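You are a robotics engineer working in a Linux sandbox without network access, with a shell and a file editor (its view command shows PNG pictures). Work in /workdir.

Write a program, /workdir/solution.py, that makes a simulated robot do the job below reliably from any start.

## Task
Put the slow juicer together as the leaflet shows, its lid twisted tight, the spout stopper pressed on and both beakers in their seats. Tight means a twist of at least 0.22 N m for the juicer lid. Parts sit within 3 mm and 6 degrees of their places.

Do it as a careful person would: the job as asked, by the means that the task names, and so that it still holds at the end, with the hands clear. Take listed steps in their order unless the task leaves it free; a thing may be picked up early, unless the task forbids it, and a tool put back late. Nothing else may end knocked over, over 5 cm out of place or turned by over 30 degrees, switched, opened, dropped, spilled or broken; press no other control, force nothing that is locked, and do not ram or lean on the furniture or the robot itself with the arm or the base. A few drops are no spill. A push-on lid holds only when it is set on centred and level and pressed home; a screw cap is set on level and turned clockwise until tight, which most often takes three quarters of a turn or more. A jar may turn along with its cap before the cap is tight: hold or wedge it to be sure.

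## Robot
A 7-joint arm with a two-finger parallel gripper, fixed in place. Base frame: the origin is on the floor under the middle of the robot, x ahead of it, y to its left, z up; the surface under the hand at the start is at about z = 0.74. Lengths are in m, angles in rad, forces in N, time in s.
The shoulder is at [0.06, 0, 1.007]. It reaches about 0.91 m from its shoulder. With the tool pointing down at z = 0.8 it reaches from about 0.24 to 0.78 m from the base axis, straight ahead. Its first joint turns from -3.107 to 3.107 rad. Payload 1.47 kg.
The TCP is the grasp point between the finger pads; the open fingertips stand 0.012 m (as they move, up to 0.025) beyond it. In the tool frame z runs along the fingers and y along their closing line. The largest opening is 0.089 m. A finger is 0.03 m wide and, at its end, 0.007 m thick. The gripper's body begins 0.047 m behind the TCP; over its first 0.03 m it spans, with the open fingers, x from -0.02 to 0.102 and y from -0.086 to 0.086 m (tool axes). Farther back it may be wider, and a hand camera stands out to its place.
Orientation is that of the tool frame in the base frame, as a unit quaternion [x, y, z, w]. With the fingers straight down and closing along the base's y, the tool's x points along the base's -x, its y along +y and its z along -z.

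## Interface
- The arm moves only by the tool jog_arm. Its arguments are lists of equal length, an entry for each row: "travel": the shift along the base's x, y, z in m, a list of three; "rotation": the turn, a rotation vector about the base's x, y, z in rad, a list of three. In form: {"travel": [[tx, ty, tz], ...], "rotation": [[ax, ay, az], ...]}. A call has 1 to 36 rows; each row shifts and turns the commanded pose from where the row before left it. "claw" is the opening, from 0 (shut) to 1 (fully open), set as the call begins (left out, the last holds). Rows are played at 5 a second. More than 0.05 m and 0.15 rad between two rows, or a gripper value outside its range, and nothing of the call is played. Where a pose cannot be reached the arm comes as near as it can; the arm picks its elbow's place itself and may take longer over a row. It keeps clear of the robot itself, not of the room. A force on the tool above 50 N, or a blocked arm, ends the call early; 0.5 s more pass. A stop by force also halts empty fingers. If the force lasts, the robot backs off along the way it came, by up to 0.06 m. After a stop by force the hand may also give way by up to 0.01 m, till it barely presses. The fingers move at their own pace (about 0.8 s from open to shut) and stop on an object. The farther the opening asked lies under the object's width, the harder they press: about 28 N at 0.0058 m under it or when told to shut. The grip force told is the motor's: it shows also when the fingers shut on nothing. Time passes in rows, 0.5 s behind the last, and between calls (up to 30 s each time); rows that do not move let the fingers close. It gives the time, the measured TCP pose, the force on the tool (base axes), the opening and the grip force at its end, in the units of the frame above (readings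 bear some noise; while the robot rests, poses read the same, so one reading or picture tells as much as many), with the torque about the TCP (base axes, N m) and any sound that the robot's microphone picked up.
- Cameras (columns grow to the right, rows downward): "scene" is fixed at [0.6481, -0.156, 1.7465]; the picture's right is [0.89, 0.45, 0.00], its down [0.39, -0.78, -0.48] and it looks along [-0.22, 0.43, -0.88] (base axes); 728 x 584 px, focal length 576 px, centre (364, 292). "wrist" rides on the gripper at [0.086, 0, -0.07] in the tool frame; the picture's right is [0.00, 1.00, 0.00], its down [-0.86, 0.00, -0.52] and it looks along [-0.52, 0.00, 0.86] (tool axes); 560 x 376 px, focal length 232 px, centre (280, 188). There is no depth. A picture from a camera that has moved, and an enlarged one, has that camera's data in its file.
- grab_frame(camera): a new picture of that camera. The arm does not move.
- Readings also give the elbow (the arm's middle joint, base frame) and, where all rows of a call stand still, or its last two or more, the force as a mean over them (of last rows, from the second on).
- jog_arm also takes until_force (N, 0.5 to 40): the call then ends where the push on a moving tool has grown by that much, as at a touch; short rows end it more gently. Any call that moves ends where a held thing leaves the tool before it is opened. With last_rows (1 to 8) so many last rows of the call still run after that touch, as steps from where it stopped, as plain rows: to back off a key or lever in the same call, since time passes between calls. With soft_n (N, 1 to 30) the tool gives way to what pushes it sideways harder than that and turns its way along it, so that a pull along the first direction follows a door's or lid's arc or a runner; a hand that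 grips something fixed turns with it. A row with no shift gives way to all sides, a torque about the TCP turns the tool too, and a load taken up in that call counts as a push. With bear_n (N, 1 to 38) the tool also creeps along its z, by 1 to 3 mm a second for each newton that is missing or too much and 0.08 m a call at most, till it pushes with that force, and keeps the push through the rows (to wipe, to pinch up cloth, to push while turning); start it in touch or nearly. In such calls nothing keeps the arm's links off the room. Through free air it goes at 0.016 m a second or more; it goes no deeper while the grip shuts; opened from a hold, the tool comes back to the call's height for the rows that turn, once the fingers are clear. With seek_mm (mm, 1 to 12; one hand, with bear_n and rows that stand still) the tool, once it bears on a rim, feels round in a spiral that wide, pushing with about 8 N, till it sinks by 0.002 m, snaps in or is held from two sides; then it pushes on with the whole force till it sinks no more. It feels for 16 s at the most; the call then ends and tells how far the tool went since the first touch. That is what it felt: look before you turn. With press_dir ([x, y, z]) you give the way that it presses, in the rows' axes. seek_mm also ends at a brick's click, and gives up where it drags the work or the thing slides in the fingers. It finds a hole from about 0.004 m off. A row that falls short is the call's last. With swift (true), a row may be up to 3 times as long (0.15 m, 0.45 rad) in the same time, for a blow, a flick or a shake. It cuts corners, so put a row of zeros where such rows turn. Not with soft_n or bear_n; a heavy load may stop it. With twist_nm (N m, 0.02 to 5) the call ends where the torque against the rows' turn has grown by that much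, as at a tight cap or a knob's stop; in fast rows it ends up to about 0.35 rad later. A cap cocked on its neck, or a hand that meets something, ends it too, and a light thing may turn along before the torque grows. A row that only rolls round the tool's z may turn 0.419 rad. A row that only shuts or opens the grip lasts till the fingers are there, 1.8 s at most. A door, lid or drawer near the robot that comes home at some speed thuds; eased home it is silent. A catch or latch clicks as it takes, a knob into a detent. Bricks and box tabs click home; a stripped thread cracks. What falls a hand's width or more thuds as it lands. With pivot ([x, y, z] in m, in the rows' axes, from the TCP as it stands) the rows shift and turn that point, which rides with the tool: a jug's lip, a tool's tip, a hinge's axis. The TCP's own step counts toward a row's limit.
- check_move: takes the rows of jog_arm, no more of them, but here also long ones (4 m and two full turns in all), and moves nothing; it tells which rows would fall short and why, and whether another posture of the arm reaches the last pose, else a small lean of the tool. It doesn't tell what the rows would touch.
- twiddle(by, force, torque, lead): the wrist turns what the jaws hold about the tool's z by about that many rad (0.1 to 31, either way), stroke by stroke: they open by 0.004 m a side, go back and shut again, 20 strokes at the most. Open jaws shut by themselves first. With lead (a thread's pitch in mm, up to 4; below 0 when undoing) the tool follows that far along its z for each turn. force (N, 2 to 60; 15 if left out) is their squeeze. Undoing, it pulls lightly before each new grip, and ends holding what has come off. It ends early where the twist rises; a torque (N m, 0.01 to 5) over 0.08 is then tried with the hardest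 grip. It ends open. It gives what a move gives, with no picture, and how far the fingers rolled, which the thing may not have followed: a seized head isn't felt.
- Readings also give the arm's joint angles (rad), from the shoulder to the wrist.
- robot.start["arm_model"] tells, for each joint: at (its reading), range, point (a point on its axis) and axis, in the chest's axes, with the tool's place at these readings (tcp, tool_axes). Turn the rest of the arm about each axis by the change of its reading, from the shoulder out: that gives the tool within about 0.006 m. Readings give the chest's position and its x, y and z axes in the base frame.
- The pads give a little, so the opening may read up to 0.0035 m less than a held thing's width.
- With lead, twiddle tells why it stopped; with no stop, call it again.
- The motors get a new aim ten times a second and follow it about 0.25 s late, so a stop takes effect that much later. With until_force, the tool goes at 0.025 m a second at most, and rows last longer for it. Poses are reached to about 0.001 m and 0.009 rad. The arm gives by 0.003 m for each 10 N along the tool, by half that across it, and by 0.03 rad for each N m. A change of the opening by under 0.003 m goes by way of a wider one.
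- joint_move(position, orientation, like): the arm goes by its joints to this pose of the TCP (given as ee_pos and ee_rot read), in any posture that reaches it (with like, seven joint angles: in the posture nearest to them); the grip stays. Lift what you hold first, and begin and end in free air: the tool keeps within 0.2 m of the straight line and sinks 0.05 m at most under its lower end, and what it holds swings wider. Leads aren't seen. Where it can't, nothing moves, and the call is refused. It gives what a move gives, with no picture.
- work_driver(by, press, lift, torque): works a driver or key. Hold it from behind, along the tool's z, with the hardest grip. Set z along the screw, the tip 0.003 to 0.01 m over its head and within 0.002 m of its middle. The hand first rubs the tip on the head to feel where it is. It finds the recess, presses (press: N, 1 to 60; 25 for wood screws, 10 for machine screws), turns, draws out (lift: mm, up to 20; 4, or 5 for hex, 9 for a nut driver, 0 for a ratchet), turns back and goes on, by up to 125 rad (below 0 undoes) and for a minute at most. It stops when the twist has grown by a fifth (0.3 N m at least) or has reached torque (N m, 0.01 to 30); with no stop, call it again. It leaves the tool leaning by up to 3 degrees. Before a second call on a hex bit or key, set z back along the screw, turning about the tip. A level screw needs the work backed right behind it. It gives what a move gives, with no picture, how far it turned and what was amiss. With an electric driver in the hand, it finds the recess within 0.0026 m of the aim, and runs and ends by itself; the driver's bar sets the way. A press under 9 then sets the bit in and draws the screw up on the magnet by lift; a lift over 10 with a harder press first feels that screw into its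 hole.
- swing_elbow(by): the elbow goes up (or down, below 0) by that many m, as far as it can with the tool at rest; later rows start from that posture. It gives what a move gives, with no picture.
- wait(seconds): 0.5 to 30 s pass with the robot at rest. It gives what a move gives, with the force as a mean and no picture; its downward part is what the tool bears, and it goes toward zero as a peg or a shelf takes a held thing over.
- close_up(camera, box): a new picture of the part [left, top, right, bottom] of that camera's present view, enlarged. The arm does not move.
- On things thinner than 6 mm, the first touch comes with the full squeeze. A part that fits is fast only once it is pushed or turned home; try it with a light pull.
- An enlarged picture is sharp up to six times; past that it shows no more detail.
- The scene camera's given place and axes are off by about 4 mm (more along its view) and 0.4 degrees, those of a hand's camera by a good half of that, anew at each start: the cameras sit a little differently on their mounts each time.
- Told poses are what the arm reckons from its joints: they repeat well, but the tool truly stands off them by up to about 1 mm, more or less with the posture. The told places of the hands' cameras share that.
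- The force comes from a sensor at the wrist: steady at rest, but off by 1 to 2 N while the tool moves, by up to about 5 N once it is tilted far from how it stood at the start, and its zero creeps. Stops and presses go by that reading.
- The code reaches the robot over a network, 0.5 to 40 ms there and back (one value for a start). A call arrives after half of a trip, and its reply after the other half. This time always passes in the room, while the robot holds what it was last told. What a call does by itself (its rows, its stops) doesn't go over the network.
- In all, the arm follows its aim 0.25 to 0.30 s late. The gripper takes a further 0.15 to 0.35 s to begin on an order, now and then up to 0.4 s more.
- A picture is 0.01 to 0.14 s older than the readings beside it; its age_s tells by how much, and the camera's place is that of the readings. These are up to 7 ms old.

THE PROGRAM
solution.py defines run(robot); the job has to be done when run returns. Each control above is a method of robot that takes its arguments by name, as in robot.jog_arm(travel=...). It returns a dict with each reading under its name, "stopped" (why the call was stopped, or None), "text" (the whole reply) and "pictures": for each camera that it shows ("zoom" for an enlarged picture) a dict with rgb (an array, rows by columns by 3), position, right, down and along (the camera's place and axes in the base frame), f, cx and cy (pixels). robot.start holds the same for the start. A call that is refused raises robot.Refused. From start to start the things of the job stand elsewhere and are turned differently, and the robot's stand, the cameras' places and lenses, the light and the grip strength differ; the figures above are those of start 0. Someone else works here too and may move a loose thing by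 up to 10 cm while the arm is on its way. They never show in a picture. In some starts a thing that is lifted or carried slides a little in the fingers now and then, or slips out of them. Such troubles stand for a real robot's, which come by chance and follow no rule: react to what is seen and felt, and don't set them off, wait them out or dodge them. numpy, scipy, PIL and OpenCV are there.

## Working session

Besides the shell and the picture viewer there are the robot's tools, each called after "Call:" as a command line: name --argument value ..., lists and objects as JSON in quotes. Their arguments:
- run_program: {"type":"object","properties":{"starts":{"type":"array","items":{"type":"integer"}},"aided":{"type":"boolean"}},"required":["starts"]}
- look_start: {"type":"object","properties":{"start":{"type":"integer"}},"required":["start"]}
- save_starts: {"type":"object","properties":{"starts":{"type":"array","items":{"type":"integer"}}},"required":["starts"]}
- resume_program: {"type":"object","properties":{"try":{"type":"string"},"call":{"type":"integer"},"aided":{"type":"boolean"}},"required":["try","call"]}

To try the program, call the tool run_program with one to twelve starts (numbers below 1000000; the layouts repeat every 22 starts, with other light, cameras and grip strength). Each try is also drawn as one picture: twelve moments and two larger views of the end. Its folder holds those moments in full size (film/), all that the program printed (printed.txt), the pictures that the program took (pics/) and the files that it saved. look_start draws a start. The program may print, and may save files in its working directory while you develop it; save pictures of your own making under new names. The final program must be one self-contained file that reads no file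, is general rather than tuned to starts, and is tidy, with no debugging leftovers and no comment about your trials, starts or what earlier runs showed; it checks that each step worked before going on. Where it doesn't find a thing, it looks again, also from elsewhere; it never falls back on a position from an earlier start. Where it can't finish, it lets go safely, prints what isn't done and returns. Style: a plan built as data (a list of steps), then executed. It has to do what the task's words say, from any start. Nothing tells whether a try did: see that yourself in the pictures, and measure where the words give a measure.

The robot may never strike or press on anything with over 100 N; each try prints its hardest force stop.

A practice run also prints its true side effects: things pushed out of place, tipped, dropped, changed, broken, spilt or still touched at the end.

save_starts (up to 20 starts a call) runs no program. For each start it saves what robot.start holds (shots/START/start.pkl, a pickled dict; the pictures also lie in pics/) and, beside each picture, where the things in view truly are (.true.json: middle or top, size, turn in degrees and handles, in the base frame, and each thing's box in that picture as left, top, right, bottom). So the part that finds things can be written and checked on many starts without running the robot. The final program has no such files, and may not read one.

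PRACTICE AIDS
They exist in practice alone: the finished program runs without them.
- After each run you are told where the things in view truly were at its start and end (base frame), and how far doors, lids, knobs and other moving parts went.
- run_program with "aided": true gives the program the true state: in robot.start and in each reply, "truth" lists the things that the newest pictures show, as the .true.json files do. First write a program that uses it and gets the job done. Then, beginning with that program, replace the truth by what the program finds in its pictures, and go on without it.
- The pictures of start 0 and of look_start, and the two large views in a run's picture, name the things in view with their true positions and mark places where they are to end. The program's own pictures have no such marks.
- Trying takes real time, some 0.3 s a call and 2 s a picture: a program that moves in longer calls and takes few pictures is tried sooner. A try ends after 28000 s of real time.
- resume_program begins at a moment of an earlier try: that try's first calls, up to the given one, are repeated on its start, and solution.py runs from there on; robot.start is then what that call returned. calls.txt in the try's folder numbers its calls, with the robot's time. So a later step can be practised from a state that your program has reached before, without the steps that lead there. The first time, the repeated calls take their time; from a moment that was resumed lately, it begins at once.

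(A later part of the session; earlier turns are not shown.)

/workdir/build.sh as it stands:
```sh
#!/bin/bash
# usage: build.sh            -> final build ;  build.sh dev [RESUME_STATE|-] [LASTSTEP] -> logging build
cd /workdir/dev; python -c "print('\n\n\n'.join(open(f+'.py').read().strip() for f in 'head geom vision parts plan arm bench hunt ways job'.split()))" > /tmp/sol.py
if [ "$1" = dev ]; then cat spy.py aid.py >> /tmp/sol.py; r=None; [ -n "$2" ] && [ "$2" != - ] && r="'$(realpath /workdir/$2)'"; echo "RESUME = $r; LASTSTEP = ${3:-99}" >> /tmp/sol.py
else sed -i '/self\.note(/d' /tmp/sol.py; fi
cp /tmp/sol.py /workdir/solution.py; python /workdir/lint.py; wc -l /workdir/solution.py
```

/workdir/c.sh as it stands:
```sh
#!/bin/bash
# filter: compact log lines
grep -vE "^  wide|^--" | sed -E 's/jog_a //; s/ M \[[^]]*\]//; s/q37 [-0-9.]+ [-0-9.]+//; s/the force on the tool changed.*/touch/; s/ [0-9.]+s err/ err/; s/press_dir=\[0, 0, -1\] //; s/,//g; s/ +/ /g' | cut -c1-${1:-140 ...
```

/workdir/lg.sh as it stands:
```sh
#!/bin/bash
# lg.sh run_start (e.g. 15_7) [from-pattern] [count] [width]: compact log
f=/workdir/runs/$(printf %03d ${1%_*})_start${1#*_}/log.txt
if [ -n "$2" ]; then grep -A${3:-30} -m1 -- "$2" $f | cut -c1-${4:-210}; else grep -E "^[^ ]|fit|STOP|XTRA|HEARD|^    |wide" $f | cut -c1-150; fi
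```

Call:
run_program --starts '[118,119,120,121,122,123]'

```text
start 118: the program ran to its end; ended at 724 s after 440 calls; force stops 0; side effects: none; picture: runs/042_start118/film.png
truly, at the start (base frame, m): juicer base middle [0.41, 0.539, 0.815], turned -47.0 degrees; juice beaker middle [0.166, 0.796, 0.78], turned -135.0 degrees; pulp beaker middle [0.669, 0.133, 0.78], turned 27.0 degrees; juice sieve middle [0.237, 0.515, 0.755], turned 112.0 degrees; juicer bowl middle [0.296, 0.756, 0.767], turned 48.0 degrees; pulp gate middle [0.266, 0.381, 0.762], turned -30.0 degrees; sealing ring middle [0.384, 0.268, 0.746], turned 171.0 degrees; wiper cage middle [0.632, 0.433, 0.773], turned -124.0 degrees; strainer basket middle [0.556, 0.332, 0.781], turned 31.0 degrees; juicer auger middle [0.481, 0.207, 0.782], turned 18.0 degrees; feed hopper middle [0.027, 0.777, 0.76], turned -32.0 degrees; food pusher middle [0.706, 0.307, 0.783], turned -34.0 degrees; spout stopper middle [0.356, 0.441, 0.75], turned 110.0 degrees; juicer lid middle [0.141, 0.611, 0.79], turned 35.0 degrees; small drying stand middle [0.266, 0.381, 0.746], turned -30.0 degrees
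truly, at the end (base frame, m): juicer base middle [0.41, 0.539, 0.815], turned -47.0 degrees; juice beaker middle [0.482, 0.458, 0.796], turned -105.0 degrees; pulp beaker middle [0.338, 0.618, 0.793], turned 133.0 degrees; juice sieve middle [0.482, 0.46, 0.833], turned 145.0 degrees; juicer bowl middle [0.411, 0.538, 0.882], turned -49.0 degrees; pulp gate middle [0.353, 0.605, 0.877], turned 42.0 degrees; wiper cage middle [0.41, 0.539, 0.893], turned -82.0 degrees; strainer basket middle [0.411, 0.539, 0.901], turned 72.0 degrees; juicer auger middle [0.409, 0.539, 0.916], turned 44.0 degrees; feed hopper middle [0.409, 0.539, 1.008], turned -28.0 degrees; food pusher middle [0.409, 0.539, 1.004], turned -1.0 degrees; spout stopper middle [0.466, 0.475, 0.881], turned 90.0 degrees; juicer lid middle [0.41, 0.539, 0.952], turned -174.0 degrees; small drying stand middle [0.267, 0.381, 0.746], turned -30.0 degrees
set in pulp beaker: the pulp beaker does not sit in the fingers as it should
set in juice beaker: something is in the way
The juicer is put together.

start 119: the program ran to its end; ended at 626 s after 403 calls; force stops 0; side effects: none; picture: runs/042_start119/film.png
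truly, at the start (base frame, m): juicer base middle [0.485, 0.333, 0.815], turned -45.0 degrees; juice beaker middle [0.157, 0.75, 0.78], turned 19.0 degrees; pulp beaker middle [0.776, 0.077, 0.78], turned 99.0 degrees; juice sieve middle [0.315, 0.289, 0.755], turned 101.0 degrees; juicer bowl middle [0.311, 0.636, 0.767], turned -57.0 degrees; pulp gate middle [0.424, 0.125, 0.762], turned -35.0 degrees; sealing ring middle [0.601, 0.053, 0.746], turned 96.0 degrees; wiper cage middle [0.646, 0.167, 0.773], turned 131.0 degrees; strainer basket middle [0.801, 0.237, 0.781], turned -178.0 degrees; juicer auger middle [0.54, -0.001, 0.782], turned 43.0 degrees; feed hopper middle [0.052, 0.649, 0.76], turned -115.0 degrees; food pusher middle [0.483, 0.173, 0.783], turned 33.0 degrees; spout stopper middle [0.684, 0.29, 0.75], turned 83.0 degrees; juicer lid middle [0.216, 0.435, 0.79], turned -64.0 degrees; small drying stand middle [0.424, 0.125, 0.746], turned -35.0 degrees
truly, at the end (base frame, m): juicer base middle [0.485, 0.333, 0.815], turned -45.0 degrees; juice beaker middle [0.56, 0.258, 0.793], turned 33.0 degrees; pulp beaker middle [0.41, 0.41, 0.793], turned 83.0 degrees; juice sieve middle [0.56, 0.258, 0.83], turned 11.0 degrees; juicer bowl middle [0.487, 0.332, 0.882], turned -46.0 degrees; pulp gate middle [0.425, 0.396, 0.877], turned 45.0 degrees; wiper cage middle [0.486, 0.333, 0.893], turned 176.0 degrees; strainer basket middle [0.485, 0.333, 0.901], turned -150.0 degrees; juicer auger middle [0.484, 0.332, 0.916], turned 87.0 degrees; feed hopper middle [0.485, 0.333, 1.008], turned -158.0 degrees; food pusher middle [0.486, 0.333, 1.004], turned 50.0 degrees; spout stopper middle [0.545, 0.272, 0.881], turned 6.0 degrees; juicer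 lid middle [0.485, 0.333, 0.952], turned 91.0 degrees
The juicer is put together.

start 120: the program ran to its end; ended at 782 s after 458 calls; force stops 0; side effects: none; picture: runs/042_start120/film.png
truly, at the start (base frame, m): juicer base middle [0.541, 0.483, 0.815], turned 150.0 degrees; juice beaker middle [0.103, 0.683, 0.78], turned -162.0 degrees; pulp beaker middle [0.799, 0.067, 0.78], turned 67.0 degrees; juice sieve middle [0.324, 0.422, 0.755], turned 34.0 degrees; juicer bowl middle [0.197, 0.815, 0.767], turned -28.0 degrees; pulp gate middle [0.451, 0.333, 0.762], turned -53.0 degrees; sealing ring middle [0.398, 0.302, 0.746], turned -143.0 degrees; wiper cage middle [0.81, 0.329, 0.773], turned -40.0 degrees; strainer basket middle [0.691, 0.208, 0.781], turned -21.0 degrees; juicer auger middle [0.525, 0.255, 0.782], turned -146.0 degrees; feed hopper middle [0.202, 0.557, 0.76], turned 35.0 degrees; food pusher middle [0.582, 0.132, 0.783], turned 129.0 degrees; spout stopper middle [0.415, 0.409, 0.75], turned -121.0 degrees; juicer lid middle [0.328, 0.611, 0.79], turned -43.0 degrees; small drying stand middle [0.451, 0.333, 0.746], turned -53.0 degrees
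truly, at the end (base frame, m): juicer base middle [0.541, 0.483, 0.815], turned 150.0 degrees; juice beaker middle [0.449, 0.537, 0.793], turned -117.0 degrees; pulp beaker middle [0.633, 0.43, 0.793], turned 37.0 degrees; juice sieve middle [0.449, 0.537, 0.83], turned -33.0 degrees; juicer bowl middle [0.54, 0.484, 0.882], turned 150.0 degrees; pulp gate middle [0.616, 0.44, 0.877], turned -120.0 degrees; wiper cage middle [0.542, 0.483, 0.893], turned -39.0 degrees; strainer basket middle [0.541, 0.483, 0.901], turned 10.0 degrees; juicer auger middle [0.541, 0.483, 0.916], turned -130.0 degrees; feed hopper middle [0.541, 0.483, 1.008], turned 96.0 degrees; food pusher middle [0.54, 0.483, 1.004], turned 161.0 degrees; spout stopper middle [0.467, 0.525, 0.881], turned -135.0 degrees; juicer lid middle [0.541, 0.483, 0.952], turned 132.0 degrees; small drying stand middle [0.451, 0.333, 0.746], turned -53.0 degrees
The juicer is put together.

start 121: the program ran to its end; ended at 632 s after 401 calls; force stops 0; side effects: none; picture: runs/042_start121/film.png
truly, at the start (base frame, m): juicer base middle [0.482, 0.344, 0.815], turned -38.0 degrees; juice beaker middle [0.015, 0.641, 0.78], turned 140.0 degrees; pulp beaker middle [0.727, -0.005, 0.78], turned 127.0 degrees; juice sieve middle [0.309, 0.31, 0.755], turned -154.0 degrees; juicer bowl middle [0.324, 0.596, 0.767], turned -60.0 degrees; pulp gate middle [0.479, 0.174, 0.762], turned -57.0 degrees; sealing ring middle [0.346, 0.201, 0.746], turned -50.0 degrees; wiper cage middle [0.763, 0.303, 0.773], turned -34.0 degrees; strainer basket middle [0.61, 0.075, 0.781], turned -67.0 degrees; juicer auger middle [0.836, 0.184, 0.782], turned -28.0 degrees; feed hopper middle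 [0.066, 0.527, 0.76], turned -73.0 degrees; food pusher middle [0.451, 0.096, 0.783], turned -33.0 degrees; spout stopper middle [0.186, 0.311, 0.75], turned 128.0 degrees; juicer lid middle [0.213, 0.427, 0.79], turned -60.0 degrees; small drying stand middle [0.479, 0.174, 0.746], turned -57.0 degrees
truly, at the end (base frame, m): juicer base middle [0.482, 0.344, 0.815], turned -38.0 degrees; juice beaker middle [0.566, 0.279, 0.793], turned 27.0 degrees; pulp beaker middle [0.398, 0.41, 0.793], turned -105.0 degrees; juice sieve middle [0.567, 0.28, 0.83], turned 124.0 degrees; juicer bowl middle [0.484, 0.343, 0.882], turned -39.0 degrees; pulp gate middle [0.414, 0.398, 0.877], turned 51.0 degrees; wiper cage middle [0.482, 0.344, 0.893], turned 2.0 degrees; strainer basket middle [0.482, 0.344, 0.901], turned -46.0 degrees; juicer auger middle [0.481, 0.345, 0.916], turned -8.0 degrees; feed hopper middle [0.483, 0.344, 1.008], turned -102.0 degrees; food pusher middle [0.483, 0.344, 1.004], turned -2.0 degrees; spout stopper middle [0.548, 0.29, 0.881], turned 44.0 degrees; juicer lid middle [0.482, 0.344, 0.952], turned 86.0 degrees; small drying stand middle [0.479, 0.174, 0.746], turned -58.0 degrees
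The juicer is put together.

start 122: the program ran to its end; ended at 649 s after 407 calls; force stops 0; side effects: none; picture: runs/042_start122/film.png
truly, at the start (base frame, m): juicer base middle [0.374, 0.429, 0.815], turned -44.0 degrees; juice beaker middle [0.093, 0.678, 0.78], turned -129.0 degrees; pulp beaker middle [0.701, 0.183, 0.78], turned 105.0 degrees; juice sieve middle [0.201, 0.411, 0.755], turned 64.0 degrees; juicer bowl middle [0.286, 0.742, 0.767], turned 134.0 degrees; pulp gate middle [0.383, 0.241, 0.762], turned -42.0 degrees; sealing ring middle [0.284, 0.246, 0.746], turned -134.0 degrees; wiper cage middle [0.56, 0.287, 0.773], turned 50.0 degrees; strainer basket middle [0.457, 0.177, 0.781], turned -137.0 degrees; juicer auger middle [0.691, 0.008, 0.782], turned -137.0 degrees; feed hopper middle [0.099, 0.492, 0.76], turned -33.0 degrees; food pusher middle [0.571, 0.071, 0.783], turned 15.0 degrees; spout stopper middle [0.491, 0.458, 0.75], turned -30.0 degrees; juicer lid middle [0.191, 0.615, 0.79], turned -46.0 degrees
truly, at the end (base frame, m): juicer base middle [0.371, 0.399, 0.815], turned -45.0 degrees; juice beaker middle [0.446, 0.323, 0.793], turned 96.0 degrees; pulp beaker middle [0.296, 0.474, 0.793], turned -150.0 degrees; juice sieve middle [0.446, 0.324, 0.83], turned -27.0 degrees; juicer bowl middle [0.372, 0.397, 0.882], turned -46.0 degrees; pulp gate middle [0.311, 0.462, 0.877], turned 44.0 degrees; wiper cage middle [0.37, 0.4, 0.893], turned 4.0 degrees; strainer basket middle [0.371, 0.399, 0.901], turned -123.0 degrees; juicer auger middle [0.371, 0.399, 0.916], turned -93.0 degrees; feed hopper middle [0.371, 0.399, 1.008], turned -46.0 degrees; food pusher middle [0.37,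 0.399, 1.004], turned 47.0 degrees; spout stopper middle [0.429, 0.338, 0.881], turned -61.0 degrees; juicer lid middle [0.37, 0.399, 0.952], turned 108.0 degrees; small drying stand middle [0.382, 0.241, 0.746], turned -42.0 degrees; slow juicer leaflet middle [0.604, 0.567, 0.873], turned -48.0 degrees
measure base: the base is no longer where it was seen
The juicer is put together.

start 123: the program ran to its end; ended at 642 s after 410 calls; force stops 0; side effects: none; picture: runs/042_start123/film.png
truly, at the start (base frame, m): juicer base middle [0.479, 0.479, 0.815], turned -53.0 degrees; juice beaker middle [0.116, 0.732, 0.78], turned 69.0 degrees; pulp beaker middle [0.518, 0.124, 0.78], turned -129.0 degrees; juice sieve middle [0.258, 0.432, 0.755], turned -47.0 degrees; juicer bowl middle [0.291, 0.778, 0.767], turned -41.0 degrees; pulp gate middle [0.352, 0.307, 0.762], turned -20.0 degrees; sealing ring middle [0.411, 0.358, 0.746], turned -5.0 degrees; wiper cage middle [0.699, 0.336, 0.773], turned -54.0 degrees; strainer basket middle [0.565, 0.251, 0.781], turned -39.0 degrees; juicer auger middle [0.694, 0.178, 0.782], turned -117.0 degrees; feed hopper middle [-0.002, 0.671, 0.76], turned -45.0 degrees; food pusher middle [0.629, 0.113, 0.783], turned 135.0 degrees; spout stopper middle [0.43, 0.298, 0.75], turned 84.0 degrees; juicer lid middle [0.213, 0.609, 0.79], turned 5.0 degrees; small drying stand middle [0.352, 0.307, 0.746], turned -20.0 degrees
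truly, at the end (base frame, m): juicer base middle [0.479, 0.479, 0.815], turned -53.0 degrees; juice beaker middle [0.543, 0.393, 0.793], turned 76.0 degrees; pulp beaker middle [0.415, 0.564, 0.793], turned -63.0 degrees; juice sieve middle [0.544, 0.393, 0.83], turned -10.0 degrees; juicer bowl middle [0.48, 0.477, 0.882], turned -54.0 degrees; pulp gate middle [0.428, 0.549, 0.877], turned 36.0 degrees; wiper cage middle [0.479, 0.479, 0.893], turned -2.0 degrees; strainer basket middle [0.479, 0.479, 0.901], turned -19.0 degrees; juicer auger middle [0.479, 0.479, 0.916], turned -81.0 degrees; feed hopper middle [0.479, 0.478, 1.008], turned -28.0 degrees; food pusher middle [0.479, 0.479, 1.004], turned 166.0 degrees; spout stopper middle [0.529, 0.41, 0.881], turned -166.0 degrees; juicer lid middle [0.479, 0.479, 0.952], turned 167.0 degrees; small drying stand middle [0.352, 0.307, 0.746], turned -20.0 degrees
The juicer is put together.
```

```bash
cd /workdir; cat runs/042_start118/calls.txt | sed -n 60,150p | tr '\n' ';'; ls runs/042_start118/pics | grep png | tr '\n' ' ' | cut -c1-900; ./build.sh dev - 6
```

```text
60 90.5 s swing_elbow;61 91.5 s wait;62 91.5 s close_up;63 95.2 s jog_arm;64 96.2 s wait;65 96.2 s close_up;66 101.3 s jog_arm;67 102.3 s wait;68 102.4 s close_up;69 104.0 s jog_arm;70 105.0 s jog_arm;71 107.2 s jog_arm;72 108.2 s wait;73 108.2 s close_up;74 109.9 s jog_arm;75 111.7 s jog_arm;76 112.7 s wait;77 112.7 s close_up;78 116.3 s jog_arm;79 116.3 s grab_frame;80 117.5 s wait;81 117.5 s close_up;82 119.8 s jog_arm;83 119.8 s grab_frame;84 120.9 s wait;85 120.9 s close_up;86 121.8 s jog_arm;87 124.6 s jog_arm;88 126.5 s jog_arm;89 127.6 s jog_arm;90 133.9 s jog_arm;91 134.9 s wait;92 134.9 s close_up;93 155.5 s jog_arm;94 157.7 s jog_arm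;95 158.7 s wait;96 158.7 s close_up;97 165.4 s jog_arm;98 166.4 s wait;99 166.4 s close_up;100 168.0 s jog_arm;101 168.9 s jog_arm;102 169.9 s jog_arm;103 170.8 s jog_arm;104 172.0 s jog_arm;105 173.0 s wait;106 173.0 s close_up;107 180.4 s jog_arm;108 181.5 s jog_arm;109 182.5 s wait;110 182.5 s close_up;111 189.9 s jog_arm;112 191.0 s jog_arm;113 192.0 s wait;114 192.0 s close_up;115 193.6 s jog_arm;116 195.2 s jog_arm;117 196.2 s wait;118 196.2 s close_up;119 200.7 s jog_arm;120 201.7 s wait;121 201.7 s close_up;122 206.8 s jog_arm;123 206.8 s grab_frame;124 207.9 s wait;125 207.9 s close_up;126 212.1 s jog_arm;127 212.1 s grab_frame;128 213.3 s wait;129 213.3 s close_up;130 214.3 s jog_arm;131 215.6 s jog_arm;132 217.5 s jog_arm;133 218.7 s jog_arm;134 223.1 s jog_arm;135 224.1 s wait;136 224.1 s close_up;137 226.5 s jog_arm;138 227.5 s wait;139 227.5 s close_up;140 229.0 s jog_arm;141 231.6 s jog_arm;142 232.6 s wait;143 232.6 s close_up;144 240.3 s jog_arm;145 241.4 s jog_arm;146 242.4 s wait;147 242.4 s close_up;148 250.2 s jog_arm;149 251.3 s jog_arm;150 252.3 s wait;000_scene.png 000_wrist.png 002_scene.png 006_wrist.png 009_wrist.png 010_zoom.png 014_zoom.png 018_zoom.png 023_zoom.png 028_zoom.png 032_wrist.png 033_zoom.png 034_zoom.png 035_zoom.png 036_zoom.png 037_zoom.png 038_zoom.png 039_zoom.png 041_zoom.png 042_zoom.png 043_zoom.png 044_zoom.png 045_zoom.png 046_zoom.png 050_wrist.png 054_wrist.png 055_zoom.png 058_scene.png 060_zoom.png 062_scene.png 064_zoom.png 074_zoom.png 078_zoom.png 082_zoom.png 088_zoom.png 092_zoom.png 095_scene.png 097_zoom.png 099_scene.png 101_zoom.png 110_zoom.png 115_zoom.png 119_zoom.png 126_zoom.png 131_zoom.png 136_zoom.png 140_zoom.png 144_zoom.png 146_scene.png 148_zoom.png 150_scene.png 152_zoom.png 160_zoom.png 163_zoom.png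 167_zoom.png 172_zoom.png 176_zoom.png 181_zoom.png 184_zoom.png 187_scene.png 189_zoom.png 191_scene.png 193_zoom.png 200_zoom.png 204_zoom.png 208_zoom.png 215_zoom.png 217_scene.png
2151 /workdir/solution.py
```

Call:
run_program --starts '[118]' --aided true

```text
start 118: the program ran to its end; ended at 186 s after 117 calls; force stops 0; side effects: none; picture: runs/043_start118/film.png
truly, at the start (base frame, m): juicer base middle [0.41, 0.539, 0.815], turned -47.0 degrees; juice beaker middle [0.166, 0.796, 0.78], turned -135.0 degrees; pulp beaker middle [0.669, 0.133, 0.78], turned 27.0 degrees; juice sieve middle [0.237, 0.515, 0.755], turned 112.0 degrees; juicer bowl middle [0.296, 0.756, 0.767], turned 48.0 degrees; pulp gate middle [0.266, 0.381, 0.762], turned -30.0 degrees; sealing ring middle [0.384, 0.268, 0.746], turned 171.0 degrees; wiper cage middle [0.632, 0.433, 0.773], turned -124.0 degrees; strainer basket middle [0.556, 0.332, 0.781], turned 31.0 degrees; juicer auger middle [0.481, 0.207, 0.782], turned 18.0 degrees; feed hopper middle [0.027, 0.777, 0.76], turned -32.0 degrees; food pusher middle [0.706, 0.307, 0.783], turned -34.0 degrees; spout stopper middle [0.356, 0.441, 0.75], turned 110.0 degrees; juicer lid middle [0.141, 0.611, 0.79], turned 35.0 degrees; small drying stand middle [0.266, 0.381, 0.746], turned -30.0 degrees
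truly, at the end (base frame, m): juicer base middle [0.41, 0.539, 0.815], turned -47.0 degrees; juice beaker middle [0.482, 0.46, 0.793], turned -111.0 degrees; pulp beaker middle [0.338, 0.618, 0.793], turned 130.0 degrees; juice sieve middle [0.483, 0.46, 0.83], turned 140.0 degrees; juicer bowl middle [0.296, 0.756, 0.767], turned 48.0 degrees; pulp gate middle [0.266, 0.381, 0.762], turned -30.0 degrees; sealing ring middle [0.384, 0.268, 0.746], turned 171.0 degrees; wiper cage middle [0.632, 0.433, 0.773], turned -124.0 degrees; strainer basket middle [0.556, 0.332, 0.781], turned 31.0 degrees; juicer auger middle [0.481, 0.207, 0.782], turned 18.0 degrees; feed hopper middle [0.027, 0.777, 0.76], turned -32.0 degrees; food pusher middle [0.706, 0.307, 0.783], turned -34.0 degrees; spout stopper middle [0.356, 0.441, 0.75], turned 110.0 degrees; juicer lid middle [0.141, 0.611, 0.79], turned 35.0 degrees; small drying stand middle [0.266, 0.381, 0.746], turned -30.0 degrees; slow juicer leaflet middle [0.639, 0.726, 0.873], turned -42.0 degrees
The juicer is put together.
real 193
```

```bash
cd /workdir; cp tmp/final_c.py solution.py; ./lg.sh 43_118 "== 4" 120 | ./c.sh 150 | grep -vE "swing"
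```

```text
== 4 set in pulp beaker call 40 48.9 61
 #41 t=60.4 n=17 claw=0.96 [670.2 131.9 889.7] F [0.5 0.3 0.8] gap 84.8 0.0 
 fit36 pulp beaker 0.82 d [-0.1 1.3 -0.1] [0.0 0.0 -0.0] at [669.8 132.1 -0.1] err [0.9 -0.8 -0.1] tilt 0/0.0
 #45 t=63.9 n=2 until_force=8 [669.1 133.5 852.7] F [0.5 -0.2 0.1] gap 84.8 0.1 
 fit37 pulp beaker 0.87 d [-0.4 -0.3 0.0] [0.0 0.0 0.0] at [669.6 131.7 -0.1] err [0.7 -1.3 -0.1] tilt 0/0.0
 #49 t=65.9 n=1 [670.0 132.0 845.1] F [0.4 0.1 0.0] gap 84.8 0.1 
 #50 t=68.6 n=11 until_force=5 [669.4 132.4 804.2] F [0.3 -0.4 -0.3] gap 84.8 0.1 
 #51 t=70.5 n=1 claw=0.00 [670.0 132.6 804.6] F [0.4 -0.9 0.5] gap 69.7 21.0 
 #52 t=71.7 n=3 [669.4 132.6 839.4] F [0.6 0.3 -0.6] gap 69.7 20.8 
 #53 t=79.9 n=34 [338.6 616.9 904.2] F [0.3 -0.3 -0.7] gap 69.7 21.1 
 fit38 pulp beaker 0.78 d [-0.0 -0.0 -0.3] [-0.0 0.1 -0.0] at [339.1 615.9 100.3] err [1.0 -1.1 0.3] tilt 0/0.1
 fit39 pulp beaker 0.82 d [-0.0 -0.0 -0.3] [-0.2 0.2 0.0] at [339.2 616.1 100.3] err [1.1 -1.1 0.3] tilt 0/0.3
 fit40 base 0.72 d [-0.2 -0.2 0.1] [0.0 0.0 -0.2] at [410.0 537.6 0.1] err [0.0 -1.4 0.6] tilt 0/0.0 yaw -47.0/-47.5
 #57 t=87.1 n=4 until_force=8 [338.7 616.9 825.0] F [0.5 -0.3 -0.5] gap 69.7 21.1 
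 fit41 pulp beaker 0.78 d [0.0 0.1 0.1] [-0.0 0.1 -0.0] at [339.0 616.6 21.3] err [-0.0 -0.5 0.3] tilt 0/0.2
 fit42 pulp beaker 0.78 d [0.0 0.0 0.0] [-0.1 0.2 -0.0] at [339.0 616.7 21.3] err [-0.1 -0.5 0.3] tilt 0/0.3
 fit43 base 0.77 d [-0.2 -0.1 -0.1] [-0.0 0.0 0.0] at [409.8 537.7 -0.0] err [-0.2 -1.3 0.5] tilt 0/0.0 yaw -47.0/-47.5
 #60 t=89.6 n=1 [338.6 617.0 825.4] F [0.3 0.0 -0.4] gap 69.7 20.8 
 #61 t=91.4 n=7 until_force=4 [337.8 617.4 817.6] F [0.4 0.2 0.0] gap 69.7 20.7 STOP row 7: touch
 lowered 0.19
 #62 t=92.5 n=1 claw=0.96 [337.8 617.4 817.6] F [0.4 -0.2 -0.4] gap 84.5 0.1 
 #63 t=94.3 n=6 [338.0 617.4 867.5] F [0.4 -0.4 -0.3] gap 84.5 0.0 
 fit44 pulp beaker 0.80 d [-0.0 -0.4 -0.1] [0.1 -0.2 -0.0] at [338.3 616.2 12.9] err [0.4 -1.7 -0.1] tilt 0/0.2
 seated [-0.01 -0.38 -0.05] lean 0.2 share 0.80
== 5 set in juice beaker call 65 95.3 100
 #66 t=98.9 n=9 claw=0.96 [163.0 784.1 894.5] F [0.4 -0.4 0.0] gap 84.5 0.0 
 fit45 juice beaker 0.69 d [-0.2 -0.5 -0.0] [0.0 0.0 0.0] at [165.9 794.7 -0.0] err [-0.1 -1.2 -0.0] tilt 0/0.0
 #70 t=102.4 n=2 until_force=8 [164.6 788.3 858.7] F [0.5 -0.2 -0.1] gap 84.5 0.0 
 fit46 juice beaker 0.69 d [-0.3 -0.1 -0.0] [0.0 0.0 0.0] at [165.9 794.4 -0.0] err [-0.1 -1.5 -0.0] tilt 0/0.0
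 #74 t=104.4 n=1 [164.7 788.6 849.7] F [0.5 -0.3 0.2] gap 84.5 0.1 
 #75 t=107.1 n=11 until_force=5 [164.1 788.0 808.3] F [1.0 -0.2 0.2] gap 84.5 0.0 
 #76 t=109.0 n=1 claw=0.00 [164.0 788.0 808.4] F [0.9 -0.2 -0.1] gap 71.2 20.9 
 #77 t=110.3 n=3 [164.2 787.6 843.5] F [0.2 -0.4 -0.8] gap 71.2 20.8 
 #78 t=116.6 n=25 [482.8 452.5 908.6] F [0.6 0.1 -0.4] gap 71.2 20.9 
 fit47 juice beaker 0.47 d [0.1 0.0 -4.2] [-0.0 0.1 0.0] at [482.1 458.9 104.7] err [0.0 -1.0 4.7] tilt 1/0.1
 fit48 juice beaker 0.44 d [0.0 -0.1 -0.4] [0.0 0.1 -0.0] at [482.0 458.8 100.9] err [-0.1 -1.1 0.9] tilt 1/0.1
 fit49 juice beaker 0.64 d [-1.2 -0.2 0.4] [0.1 1.4 -0.1] at [481.8 459.0 100.2] err [-0.1 -1.7 0.2] tilt 1/1.2
 fit50 base 0.74 d [0.3 -0.1 -0.2] [0.0 0.0 0.3] at [409.9 537.4 -0.2] err [-0.0 -1.6 0.3] tilt 0/0.0 yaw -47.0/-47.2
 #81 t=139.3 n=16 until_force=8 [484.1 454.5 829.7] F [0.8 -0.1 -0.2] gap 71.2 20.3 
 fit51 juice beaker 0.61 d [0.0 -0.0 0.2] [-0.0 0.0 -0.0] at [482.8 459.8 20.8] err [-0.1 -1.2 -0.2] tilt 0/0.2
 fit52 juice beaker 0.61 d [0.0 -0.1 0.1] [-0.1 0.1 -0.0] at [482.9 459.9 20.8] err [-0.1 -1.2 -0.2] tilt 0/0.3
 fit53 base 0.65 d [-0.0 -0.0 0.0] [-0.0 -0.0 -0.2] at [409.9 537.4 -0.2] err [-0.1 -1.6 0.3] tilt 0/0.0 yaw -47.0/-47.4
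 #84 t=142.0 n=1 [484.0 454.3 829.8] F [0.7 0.0 -0.4] gap 71.2 20.4 
 #85 t=143.1 n=2 [483.4 454.8 830.7] F [0.3 -0.1 -0.3] gap 71.2 21.2 
 #86 t=144.1 n=2 [483.4 453.7 830.0] F [0.8 0.0 -0.3] gap 71.2 21.0 
 #87 t=145.6 n=7 until_force=4 [483.7 453.9 822.3] F [0.4 0.0 -0.2] gap 71.2 21.3 STOP row 5: touch
 lowered 0.44
 #88 t=146.7 n=1 claw=0.96 [483.7 453.9 822.3] F [0.3 0.1 0.0] gap 85.3 0.1 
 #89 t=148.5 n=6 [482.8 455.4 872.8] F [0.7 -0.1 0.1] gap 85.3 0.1 
 fit54 juice beaker 0.66 d [0.1 -0.4 0.3] [0.3 -0.4 -0.0] at [482.2 459.3 13.1] err [0.4 -0.8 0.1] tilt 0/0.5
 seated [ 0.13 -0.37 0.26] lean 0.5 share 0.66
== 6 set in sieve call 91 149.5 152
 #92 t=154.6 n=14 claw=0.82 [236.7 514.8 889.5] F [0.9 -0.3 0.0] gap 72.3 0.0 
 fit55 sieve 0.83 d [0.5 -0.6 -0.0] [0.0 0.0 0.0] at [237.3 514.1 -0.0] err [0.3 -0.9 0.5] tilt 0/0.0
 #96 t=160.0 n=5 until_force=8 [237.9 515.2 807.6] F [0.9 -0.8 0.2] gap 72.3 0.1 
 fit56 sieve 0.83 d [-0.1 -0.1 0.1] [0.0 0.0 0.0] at [237.4 514.0 0.1] err [0.4 -1.0 0.6] tilt 0/0.0
 #100 t=162.2 n=1 [237.3 515.4 798.5] F [0.9 0.4 -0.1] gap 72.3 0.1 
 #101 t=163.6 n=4 until_force=5 [237.4 514.6 783.8] F [0.8 -0.4 0.2] gap 72.3 0.1 
 #102 t=165.5 n=1 claw=0.00 [237.4 514.5 783.9] F [0.7 -0.2 0.1] gap 58.5 20.7 
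 #103 t=166.7 n=3 [237.0 514.8 819.5] F [0.5 0.1 -0.1] gap 58.5 21.1 
 #104 t=171.4 n=15 [482.0 460.3 901.3] F [0.3 0.1 -0.1] gap 58.5 21.0 
 fit57 sieve 0.77 d [-0.0 -0.1 -0.5] [-0.0 -0.0 -0.0] at [482.0 460.1 118.2] err [-0.0 -0.9 0.7] tilt 0/0.2
 fit58 sieve 0.78 d [-0.3 -0.1 -0.1] [-0.4 -0.2 -0.0] at [482.2 459.7 117.9] err [0.1 -1.3 0.4] tilt 0/0.5
 fit59 base 0.67 d [-0.3 0.2 -0.1] [0.0 0.0 0.1] at [409.9 537.7 -0.3] err [-0.1 -1.2 0.2] tilt 0/0.0 yaw -47.0/-47.3
 #107 t=175.0 n=2 until_force=8 [482.2 460.5 881.0] F [0.3 -0.5 0.1] gap 58.5 21.0 
 fit60 sieve 0.80 d [-0.0 -0.1 0.1] [-0.0 -0.0 -0.0] at [482.3 460.2 97.8] err [0.3 -0.8 0.3] tilt 0/0.2
 fit61 sieve 0.81 d [-0.2 -0.1 0.3] [-0.3 -0.3 -0.0] at [482.5 459.9 97.6] err [0.4 -1.1 0.1] tilt 0/0.5
 fit62 juice beaker 0.64 d [-0.5 -0.5 0.0] [-0.0 0.0 0.0] at [482.9 459.4 12.8] err [0.9 -0.5 -0.2] tilt 0/0.0
 #110 t=177.6 n=1 [482.7 459.7 880.5] F [0.5 -0.3 -0.5] gap 58.5 20.7 
 #111 t=178.6 n=2 [483.5 460.9 881.3] F [0.0 -0.5 -0.3] gap 58.5 20.4 
 #112 t=179.5 n=2 [483.1 460.1 881.5] F [0.5 -0.3 -0.4] gap 58.5 20.8 
 #113 t=182.5 n=13 until_force=4 [482.9 460.1 859.1] F [0.6 -0.3 0.8] gap 58.5 20.7 STOP row 12: touch
 lowered 0.86
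 #114 t=183.6 n=1 claw=0.82 [482.9 460.1 859.0] F [0.5 -0.3 0.2] gap 72.3 0.1 
 #115 t=184.8 n=3 [483.4 459.5 882.4] F [0.4 -0.3 0.0] gap 72.3 0.0 
 fit63 sieve 0.79 d [-0.1 -0.1 0.6] [0.1 0.2 -0.0] at [483.1 459.3 75.4] err [0.1 -0.6 0.9] tilt 0/0.2
 seated [-0.13 -0.14 0.58] lean 0.2 share 0.79
The juicer is put together.
real 193
```

```bash
cd /workdir; cat dev/off.py; cat dev/vision.py; cat runs/042_start118/pics/140_zoom.json; python mont.py tmp/f118.png 4 0.6 runs/042_start118/pics/{110,115,119,126,131,136,140,144}_zoom.png
```

```text
import sys; sys.path[:0]=['/workdir','/workdir/dev']
from lib import *
from mont import mont
globals().update(load(*os.environ.get('MODS','geom vision').split()))
np.set_printoptions(precision=2,suppress=True,linewidth=200)
def bright(rgb):
    im=np.asarray(rgb,np.float32); return np.ascontiguousarray(np.clip(255*(im/np.percentile(im,99.5))**0.7,0,255).astype(np.uint8)[...,::-1])
def overlay(v,items,s=1.5,txt=None):
    im=cv2.resize(bright(v.rgb),None,fx=s,fy=s,interpolation=cv2.INTER_CUBIC)
    for k,(shape,T) in enumerate(items):
        p,n=v.trace(shape,T)
        for u in (v.project(apply(T,p))+0.5)*s-0.5:
            cv2.circle(im,(int(u[0]*16),int(u[1]*16)),14,[(255,0,255),(0,255,255),(0,0,255),(255,255,0)][k%4],-1,cv2.LINE_AA,4)
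    if txt: cv2.putText(im,txt,(4,18),0,0.55,(0,255,255),2)
    return im
def ring(r0,r1,z0,z1,**k): return Turned([(r0,z0),(r1,z0),(r1,z1),(r0,z1)],**k)
def hough(views,T,rmax,zmax,cx=0,cy=0,cell=0.25):
    r=np.arange(1,rmax,cell)*MM; z=np.arange(-3,zmax,cell)*MM; t=np.linspace(0,2*np.pi,120,endpoint=False)
    o=np.c_[np.cos(t),np.sin(t),0*t]; H=np.zeros((len(z),len(r)))
    for v in views:
        du,dv=v.slopes(0.5)
        for i,zz in enumerate(z):
            P=r[:,None,None]*o+[cx*MM,cy*MM,zz]; u=v.project(apply(T,P)); a=unit(v.project(apply(T,P+1e-4*np.cross(UP,o)))-u)
            A,B=sample(du,u),sample(dv,u)
            ac=np.linalg.norm(-A*a[...,1:]+B*a[...,:1],axis=2); al=np.linalg.norm(A*a[...,:1]+B*a[...,1:],axis=2)
            H[i]+=np.mean(np.maximum(ac-2*al,0)/(ac+0.8)*v.contains(u),1)
    return r,z,H/len(views)
def ortho(v,T,z,x0,x1,y0,y1,k,grid=10):
    a,b=np.meshgrid(np.arange(x0,x1,1/k),np.arange(y1,y0,-1/k))
    im=bright(sample(v.rgb,v.project(apply(T,np.stack([a,b,0*a+z],-1)*MM))))
    for g in range(-300,300,grid):
        if x0<=g<x1: im[::4,int((g-x0)*k)]=(0,255,255 if g%50==0 else 0)
        if y0<g<=y1: im[int((y1-g)*k),::4]=(0,255,255 if g%50==0 else 0)
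    return im
def loadfit(run,n,start='*',kind='fit'):
    d=pickle.load(open(glob.glob(f'/workdir/runs/{run:03d}_start{start}')[0]+f'/{kind}{n:03d}.pkl','rb')); V=[]
    for w in d['views']:
        t=w['told']; v=View(dict(right=t[:3,0],down=t[:3,1],along=t[:3,2],position=t[:3,3],f=w['f'],cx=w['centre'][0]+.5,cy=w['centre'][1]+.5,rgb=w['rgb'])); v.camera=w['camera']
        if 'hand' in globals() and w['gap'] is not None: v.hand=[(hand(w['gap']),v.tool)]
        V.append(v)
    d['views']=V; d['v']=V[0]; return d
# ---------------------------------------------------------------- pictures

CAMERA_MOUNT = pose([0.0856, 0.0, -0.0693], turn([0, -0.5436, 0]) @ turn([0, 0, np.pi / 2]))
FAINT = 0.2  # the change of tone at an edge that can just be made out


class View:
    """A picture with the pose of its camera; hand and blinds list (shape, pose) of what may hide a thing."""

    def __init__(self, picture, correction=np.eye(4)):
        axes = Rotation.from_matrix(np.c_[picture["right"], picture["down"], picture["along"]]).as_matrix()
        self.told = pose(picture["position"], axes)
        self.camera = self.told @ correction
        self.tool = self.told @ inverse(CAMERA_MOUNT)
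        self.f = picture["f"]
        self.centre = np.array([picture["cx"], picture["cy"]]) - 0.5
        self.rgb = np.asarray(picture["rgb"], np.float32)
        self.size = np.array(self.rgb.shape[1::-1])
        self.hand, self.blinds = [], []
        r, g, b = np.moveaxis(np.sqrt(self.rgb + 4), -1, 0)
        self.tones = cv2.GaussianBlur(np.dstack([(r + g + b) / 3, 2 * (r - g), 2 * (b - g)]), (0, 0), 0.8)
        self._slopes = {}

    @property
    def eye(self):
        return self.camera[:3, 3]

    def project(self, points, camera=None):
        camera = self.camera if camera is None else camera
        p = (points - camera[:3, 3]) @ camera[:3, :3]
        return self.centre + self.f * p[..., :2] / np.maximum(p[..., 2:], 1e-3)

    def contains(self, pixels, border=0):
        return np.all((pixels >= border) & (pixels <= self.size - 1 - border), -1)

    def scale(self, point):
        """Pixels per metre at this point."""
        return self.f / np.maximum((point - self.eye) @ self.camera[:3, 2], 0.02)

    def slopes(self, blur):
        """How the tones change along the columns and along the rows."""
        blur = round(blur * 2) / 2
        if blur not in self._slopes:
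            smooth = cv2.GaussianBlur(self.tones, (0, 0), blur)
            self._slopes[blur] = [cv2.Sobel(smooth, -1, *d, scale=np.hypot(blur, 1.5) * 2.5 / 8)
                                  for d in ((1, 0), (0, 1))]
        return self._slopes[blur]

    def trace(self, shape, T, step=None):
        """The edge points of a shape that this view should show (in the shape's frame), with their normals."""
        eye = apply(inverse(T), self.eye)
        step = step or max(5 / self.scale(apply(T, shape.middle)), shape.radius / 60)
        points, tangents = shape.edges(eye, step)
        keep = self.contains(self.project(apply(T, points)), 4)
        keep[keep] = ~shape.hides(points[keep], eye, -0.3 * MM)
        for other, place in self.hand + self.blinds:
            into = inverse(place)
            keep[keep] = ~other.hides(apply(into @ T, points[keep]), apply(into, self.eye), 0.8 * MM)
        points, tangents = points[keep], tangents[keep]
        ahead = unit(self.project(apply(T, points + 0.2 * MM * tangents)) - self.project(apply(T, points)))
        return points, np.c_[-ahead[:, 1], ahead[:, 0]]

    def match(self, pixels, normals, reach):
        """The edge next to each pixel along its normal: where it is and how sure that is."""
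        if not len(pixels):
            return pixels, np.zeros(0)
        across = np.arange(-int(reach) - 3, int(reach) + 3.1, 0.5)
        tangents = np.c_[normals[:, 1], -normals[:, 0]]
        middle = pixels[:, None] + across[:, None] * normals[:, None]
        profile = np.mean([sample(self.tones, middle + k * tangents[:, None]) for k in (-4, -2, 0, 2, 4)], 0)
        rise = np.linalg.norm(profile[:, 4:] - profile[:, :-4], axis=2)
        across = across[3:-3]
        left, mid, right = rise[:, :-2], rise[:, 1:-1], rise[:, 2:]
        sure = mid ** 2 / (mid ** 2 + FAINT ** 2)
        merit = np.where((mid >= left) & (mid > right), sure * mid ** 0.3 * np.exp(-(across / reach) ** 2), 0)
        rows, best = np.arange(len(pixels)), merit.argmax(1)
        left, mid, right = left[rows, best], mid[rows, best], right[rows, best]
        offset = across[best] + np.clip(0.25 * (right - left) / np.maximum(2 * mid - left - right, 1e-6), -0.5, 0.5)
        return pixels + offset[:, None] * normals, np.where(merit[rows, best] > 0, sure[rows, best], 0)


def sample(image, pixels):
    pixels = np.asarray(pixels, np.float32)
    return cv2.remap(image, pixels[..., 0], pixels[..., 1], cv2.INTER_LINEAR, borderMode=cv2.BORDER_REPLICATE)


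def edge_scores(view, shape, T, candidates, blur):
    """How well the shape's edges lie on the picture's at each candidate pose near T."""
    points, normals = view.trace(shape, T)
    if len(points) < 10:
        return np.zeros(len(candidates))
    some = slice(None, None, len(points) // 350 + 1)
    points, normals = points[some], normals[some].astype(np.float32)
    du, dv = view.slopes(max(0.5, blur * view.scale(apply(T, shape.middle))))
    scores = []
    for chunk in np.array_split(candidates, len(candidates) // 1000 + 1):
        pixels = view.project(points @ chunk[:, :3, :3].transpose(0, 2, 1) + chunk[:, None, :3, 3])
        a, b = sample(du, pixels), sample(dv, pixels)
        across = np.linalg.norm(a * normals[:, :1] + b * normals[:, 1:], axis=2)
        along = np.linalg.norm(a * normals[:, 1:] - b * normals[:, :1], axis=2)
        scores.append(np.mean((across - along) / (across + along + 3 * FAINT) * view.contains(pixels), 1))
    return np.concatenate(scores)


def peaks(places, scores, distance, count):
    """The indices of the best scores whose places lie at least this far from each other."""
    found, scores = [], np.array(scores, float)
    while len(found) < count and np.isfinite(scores.max(initial=-np.inf)):
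        found.append(scores.argmax())
        scores[np.linalg.norm(places - places[found[-1]], axis=1) < distance] = -np.inf
    return found


def search(views, shape, T, frame, spans):
    """The best few poses on a grid round T, and the grid's step; spans are shifts and turns in the axes of frame."""
    lever = max(np.linalg.norm(apply(T, shape.middle) - frame[:3, 3]), 0.7 * shape.radius)
    steps = np.r_[[1.0 * MM] * 3, [1.0 * MM / lever] * 3]
    while np.prod(2 * np.round(spans / steps) + 1) > 9000:
        steps *= 1.1
    grid = np.array(list(product(*(range(-n, n + 1) for n in np.round(spans / steps).astype(int)))))
    moves = np.tile(np.eye(4), (len(grid), 1, 1))
    moves[:, :3, :3], moves[:, :3, 3] = turn((grid * steps)[:, 3:]), (grid * steps)[:, :3]
    candidates = frame @ moves @ inverse(frame) @ T
    scores = sum(edge_scores(view, shape, T, candidates, 0.4 * steps[0]) for view in views)
    return candidates[peaks(grid, scores, 1.9, 3)], steps[0]


def edge_terms(views, shape, poses, reach):
    """Matches the shape's edges in each view at its pose.

    Gives their misfit as a function of the shape's pose and the cameras', their weights and the reach that was used.
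    """
    terms, weights, reaches = [], [], []
    for view, T in zip(views, poses):
        points, normals = view.trace(shape, T)
        scale = view.scale(apply(T, shape.middle))
        found, sure = view.match(view.project(apply(T, points)), normals, max(reach * scale, 1.5))
        terms.append((view, points, found, normals / scale))
        weights.append(sure)
        reaches.append(max(reach, 1.5 / scale))

    def misfit(place, correction=None):
        cameras = [view.camera if correction is None else view.told @ correction for view in views]
        return np.concatenate([np.sum((view.project(apply(place, points), camera) - found) * across, 1)
                               for (view, points, found, across), camera in zip(terms, cameras)])

    return misfit, np.concatenate(weights), max(reaches)


def solve(misfits, weights, reach, sigmas, start):
    """Robust least squares: the numbers that fit best, each held near zero by its sigma."""
    x = start.copy()
    free = np.flatnonzero(sigmas)
    for _ in range(3):
        r = misfits(x)
        J = np.stack([(misfits(x + 1e-5 * np.eye(len(x))[i]) - r) / 1e-5 for i in free], 1)
        w = weights / (1 + (r / (0.3 * reach)) ** 2) ** 2 / (1.0 * MM) ** 2
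        prior = 1 / sigmas[free] ** 2
        x[free] -= np.linalg.solve(J.T @ (J * w[:, None]) + np.diag(prior), J.T @ (w * r) + prior * x[free])
    return x


def refine(views, shape, T, frame, sigmas, reaches=(2 * MM, 1.2 * MM, 0.7 * MM)):
    """The pose near T whose edges fit the views best, and the share of its edges that were found.

    The shape may look a little larger or smaller than it is, so its size says little about its distance.
    """
    x, sigmas = np.zeros(7), np.r_[sigmas, 0.2 * MM / shape.radius]

    def placed(numbers):
        return nudged(T, numbers[:6], frame) @ pose(-numbers[6] * shape.middle, (1 + numbers[6]) * np.eye(3))

    for reach in reaches:
        misfit, weights, reach = edge_terms(views, shape, [placed(np.r_[x[:6], 0])] * len(views), reach)
        if len(weights) < 12:
            return T, 0.0
        x = solve(lambda numbers: misfit(placed(numbers)), weights, reach, sigmas, x)
    return nudged(T, x[:6], frame), float(np.mean(weights * (np.abs(misfit(placed(x))) < 0.5 * reach)))


def calibrate(views, shape, poses, T):
    """Fits the camera's true place on its mount to views of one thing on the table, each showing it at its pose.

    Gives the median misfit, the correction of the camera's told pose, and the thing's true pose, which lies near T.
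    """
    views = [copy(view) for view in views]
    sigmas = np.r_[[4 * MM] * 3, [0.004] * 3, 20 * MM, 20 * MM, 0.5 * MM, 0, 0, 0.1]
    misfit, weights, _ = edge_terms(views, shape, poses, 1.0 * MM)

    def unpack(numbers):
        return nudged(T, numbers[6:], T), pose(numbers[:3], turn(numbers[3:6]))

    x = np.zeros(12)
    for reach in (30 * MM, 1.5 * MM, 1.0 * MM, 0.7 * MM):
        x = solve(lambda numbers: misfit(*unpack(numbers)), weights, reach, sigmas, x)
        fitted, correction = unpack(x)
        for view in views:
            view.camera = view.told @ correction
        misfit, weights, _ = edge_terms(views, shape, [fitted] * len(views), min(reach, 1.5 * MM))
    return float(np.median(np.abs(misfit(fitted)))), correction, fitted
{"position": [0.4739, 0.4994, 0.9849], "right": [0.9745, 0.2243, -0.0029], "down": [0.2229, -0.9669, 0.1246], "along": [0.0251, -0.1221, -0.9922], "f": 307.8, "cx": 371.6, "cy": 249.5, "age_s": 0.098}
```

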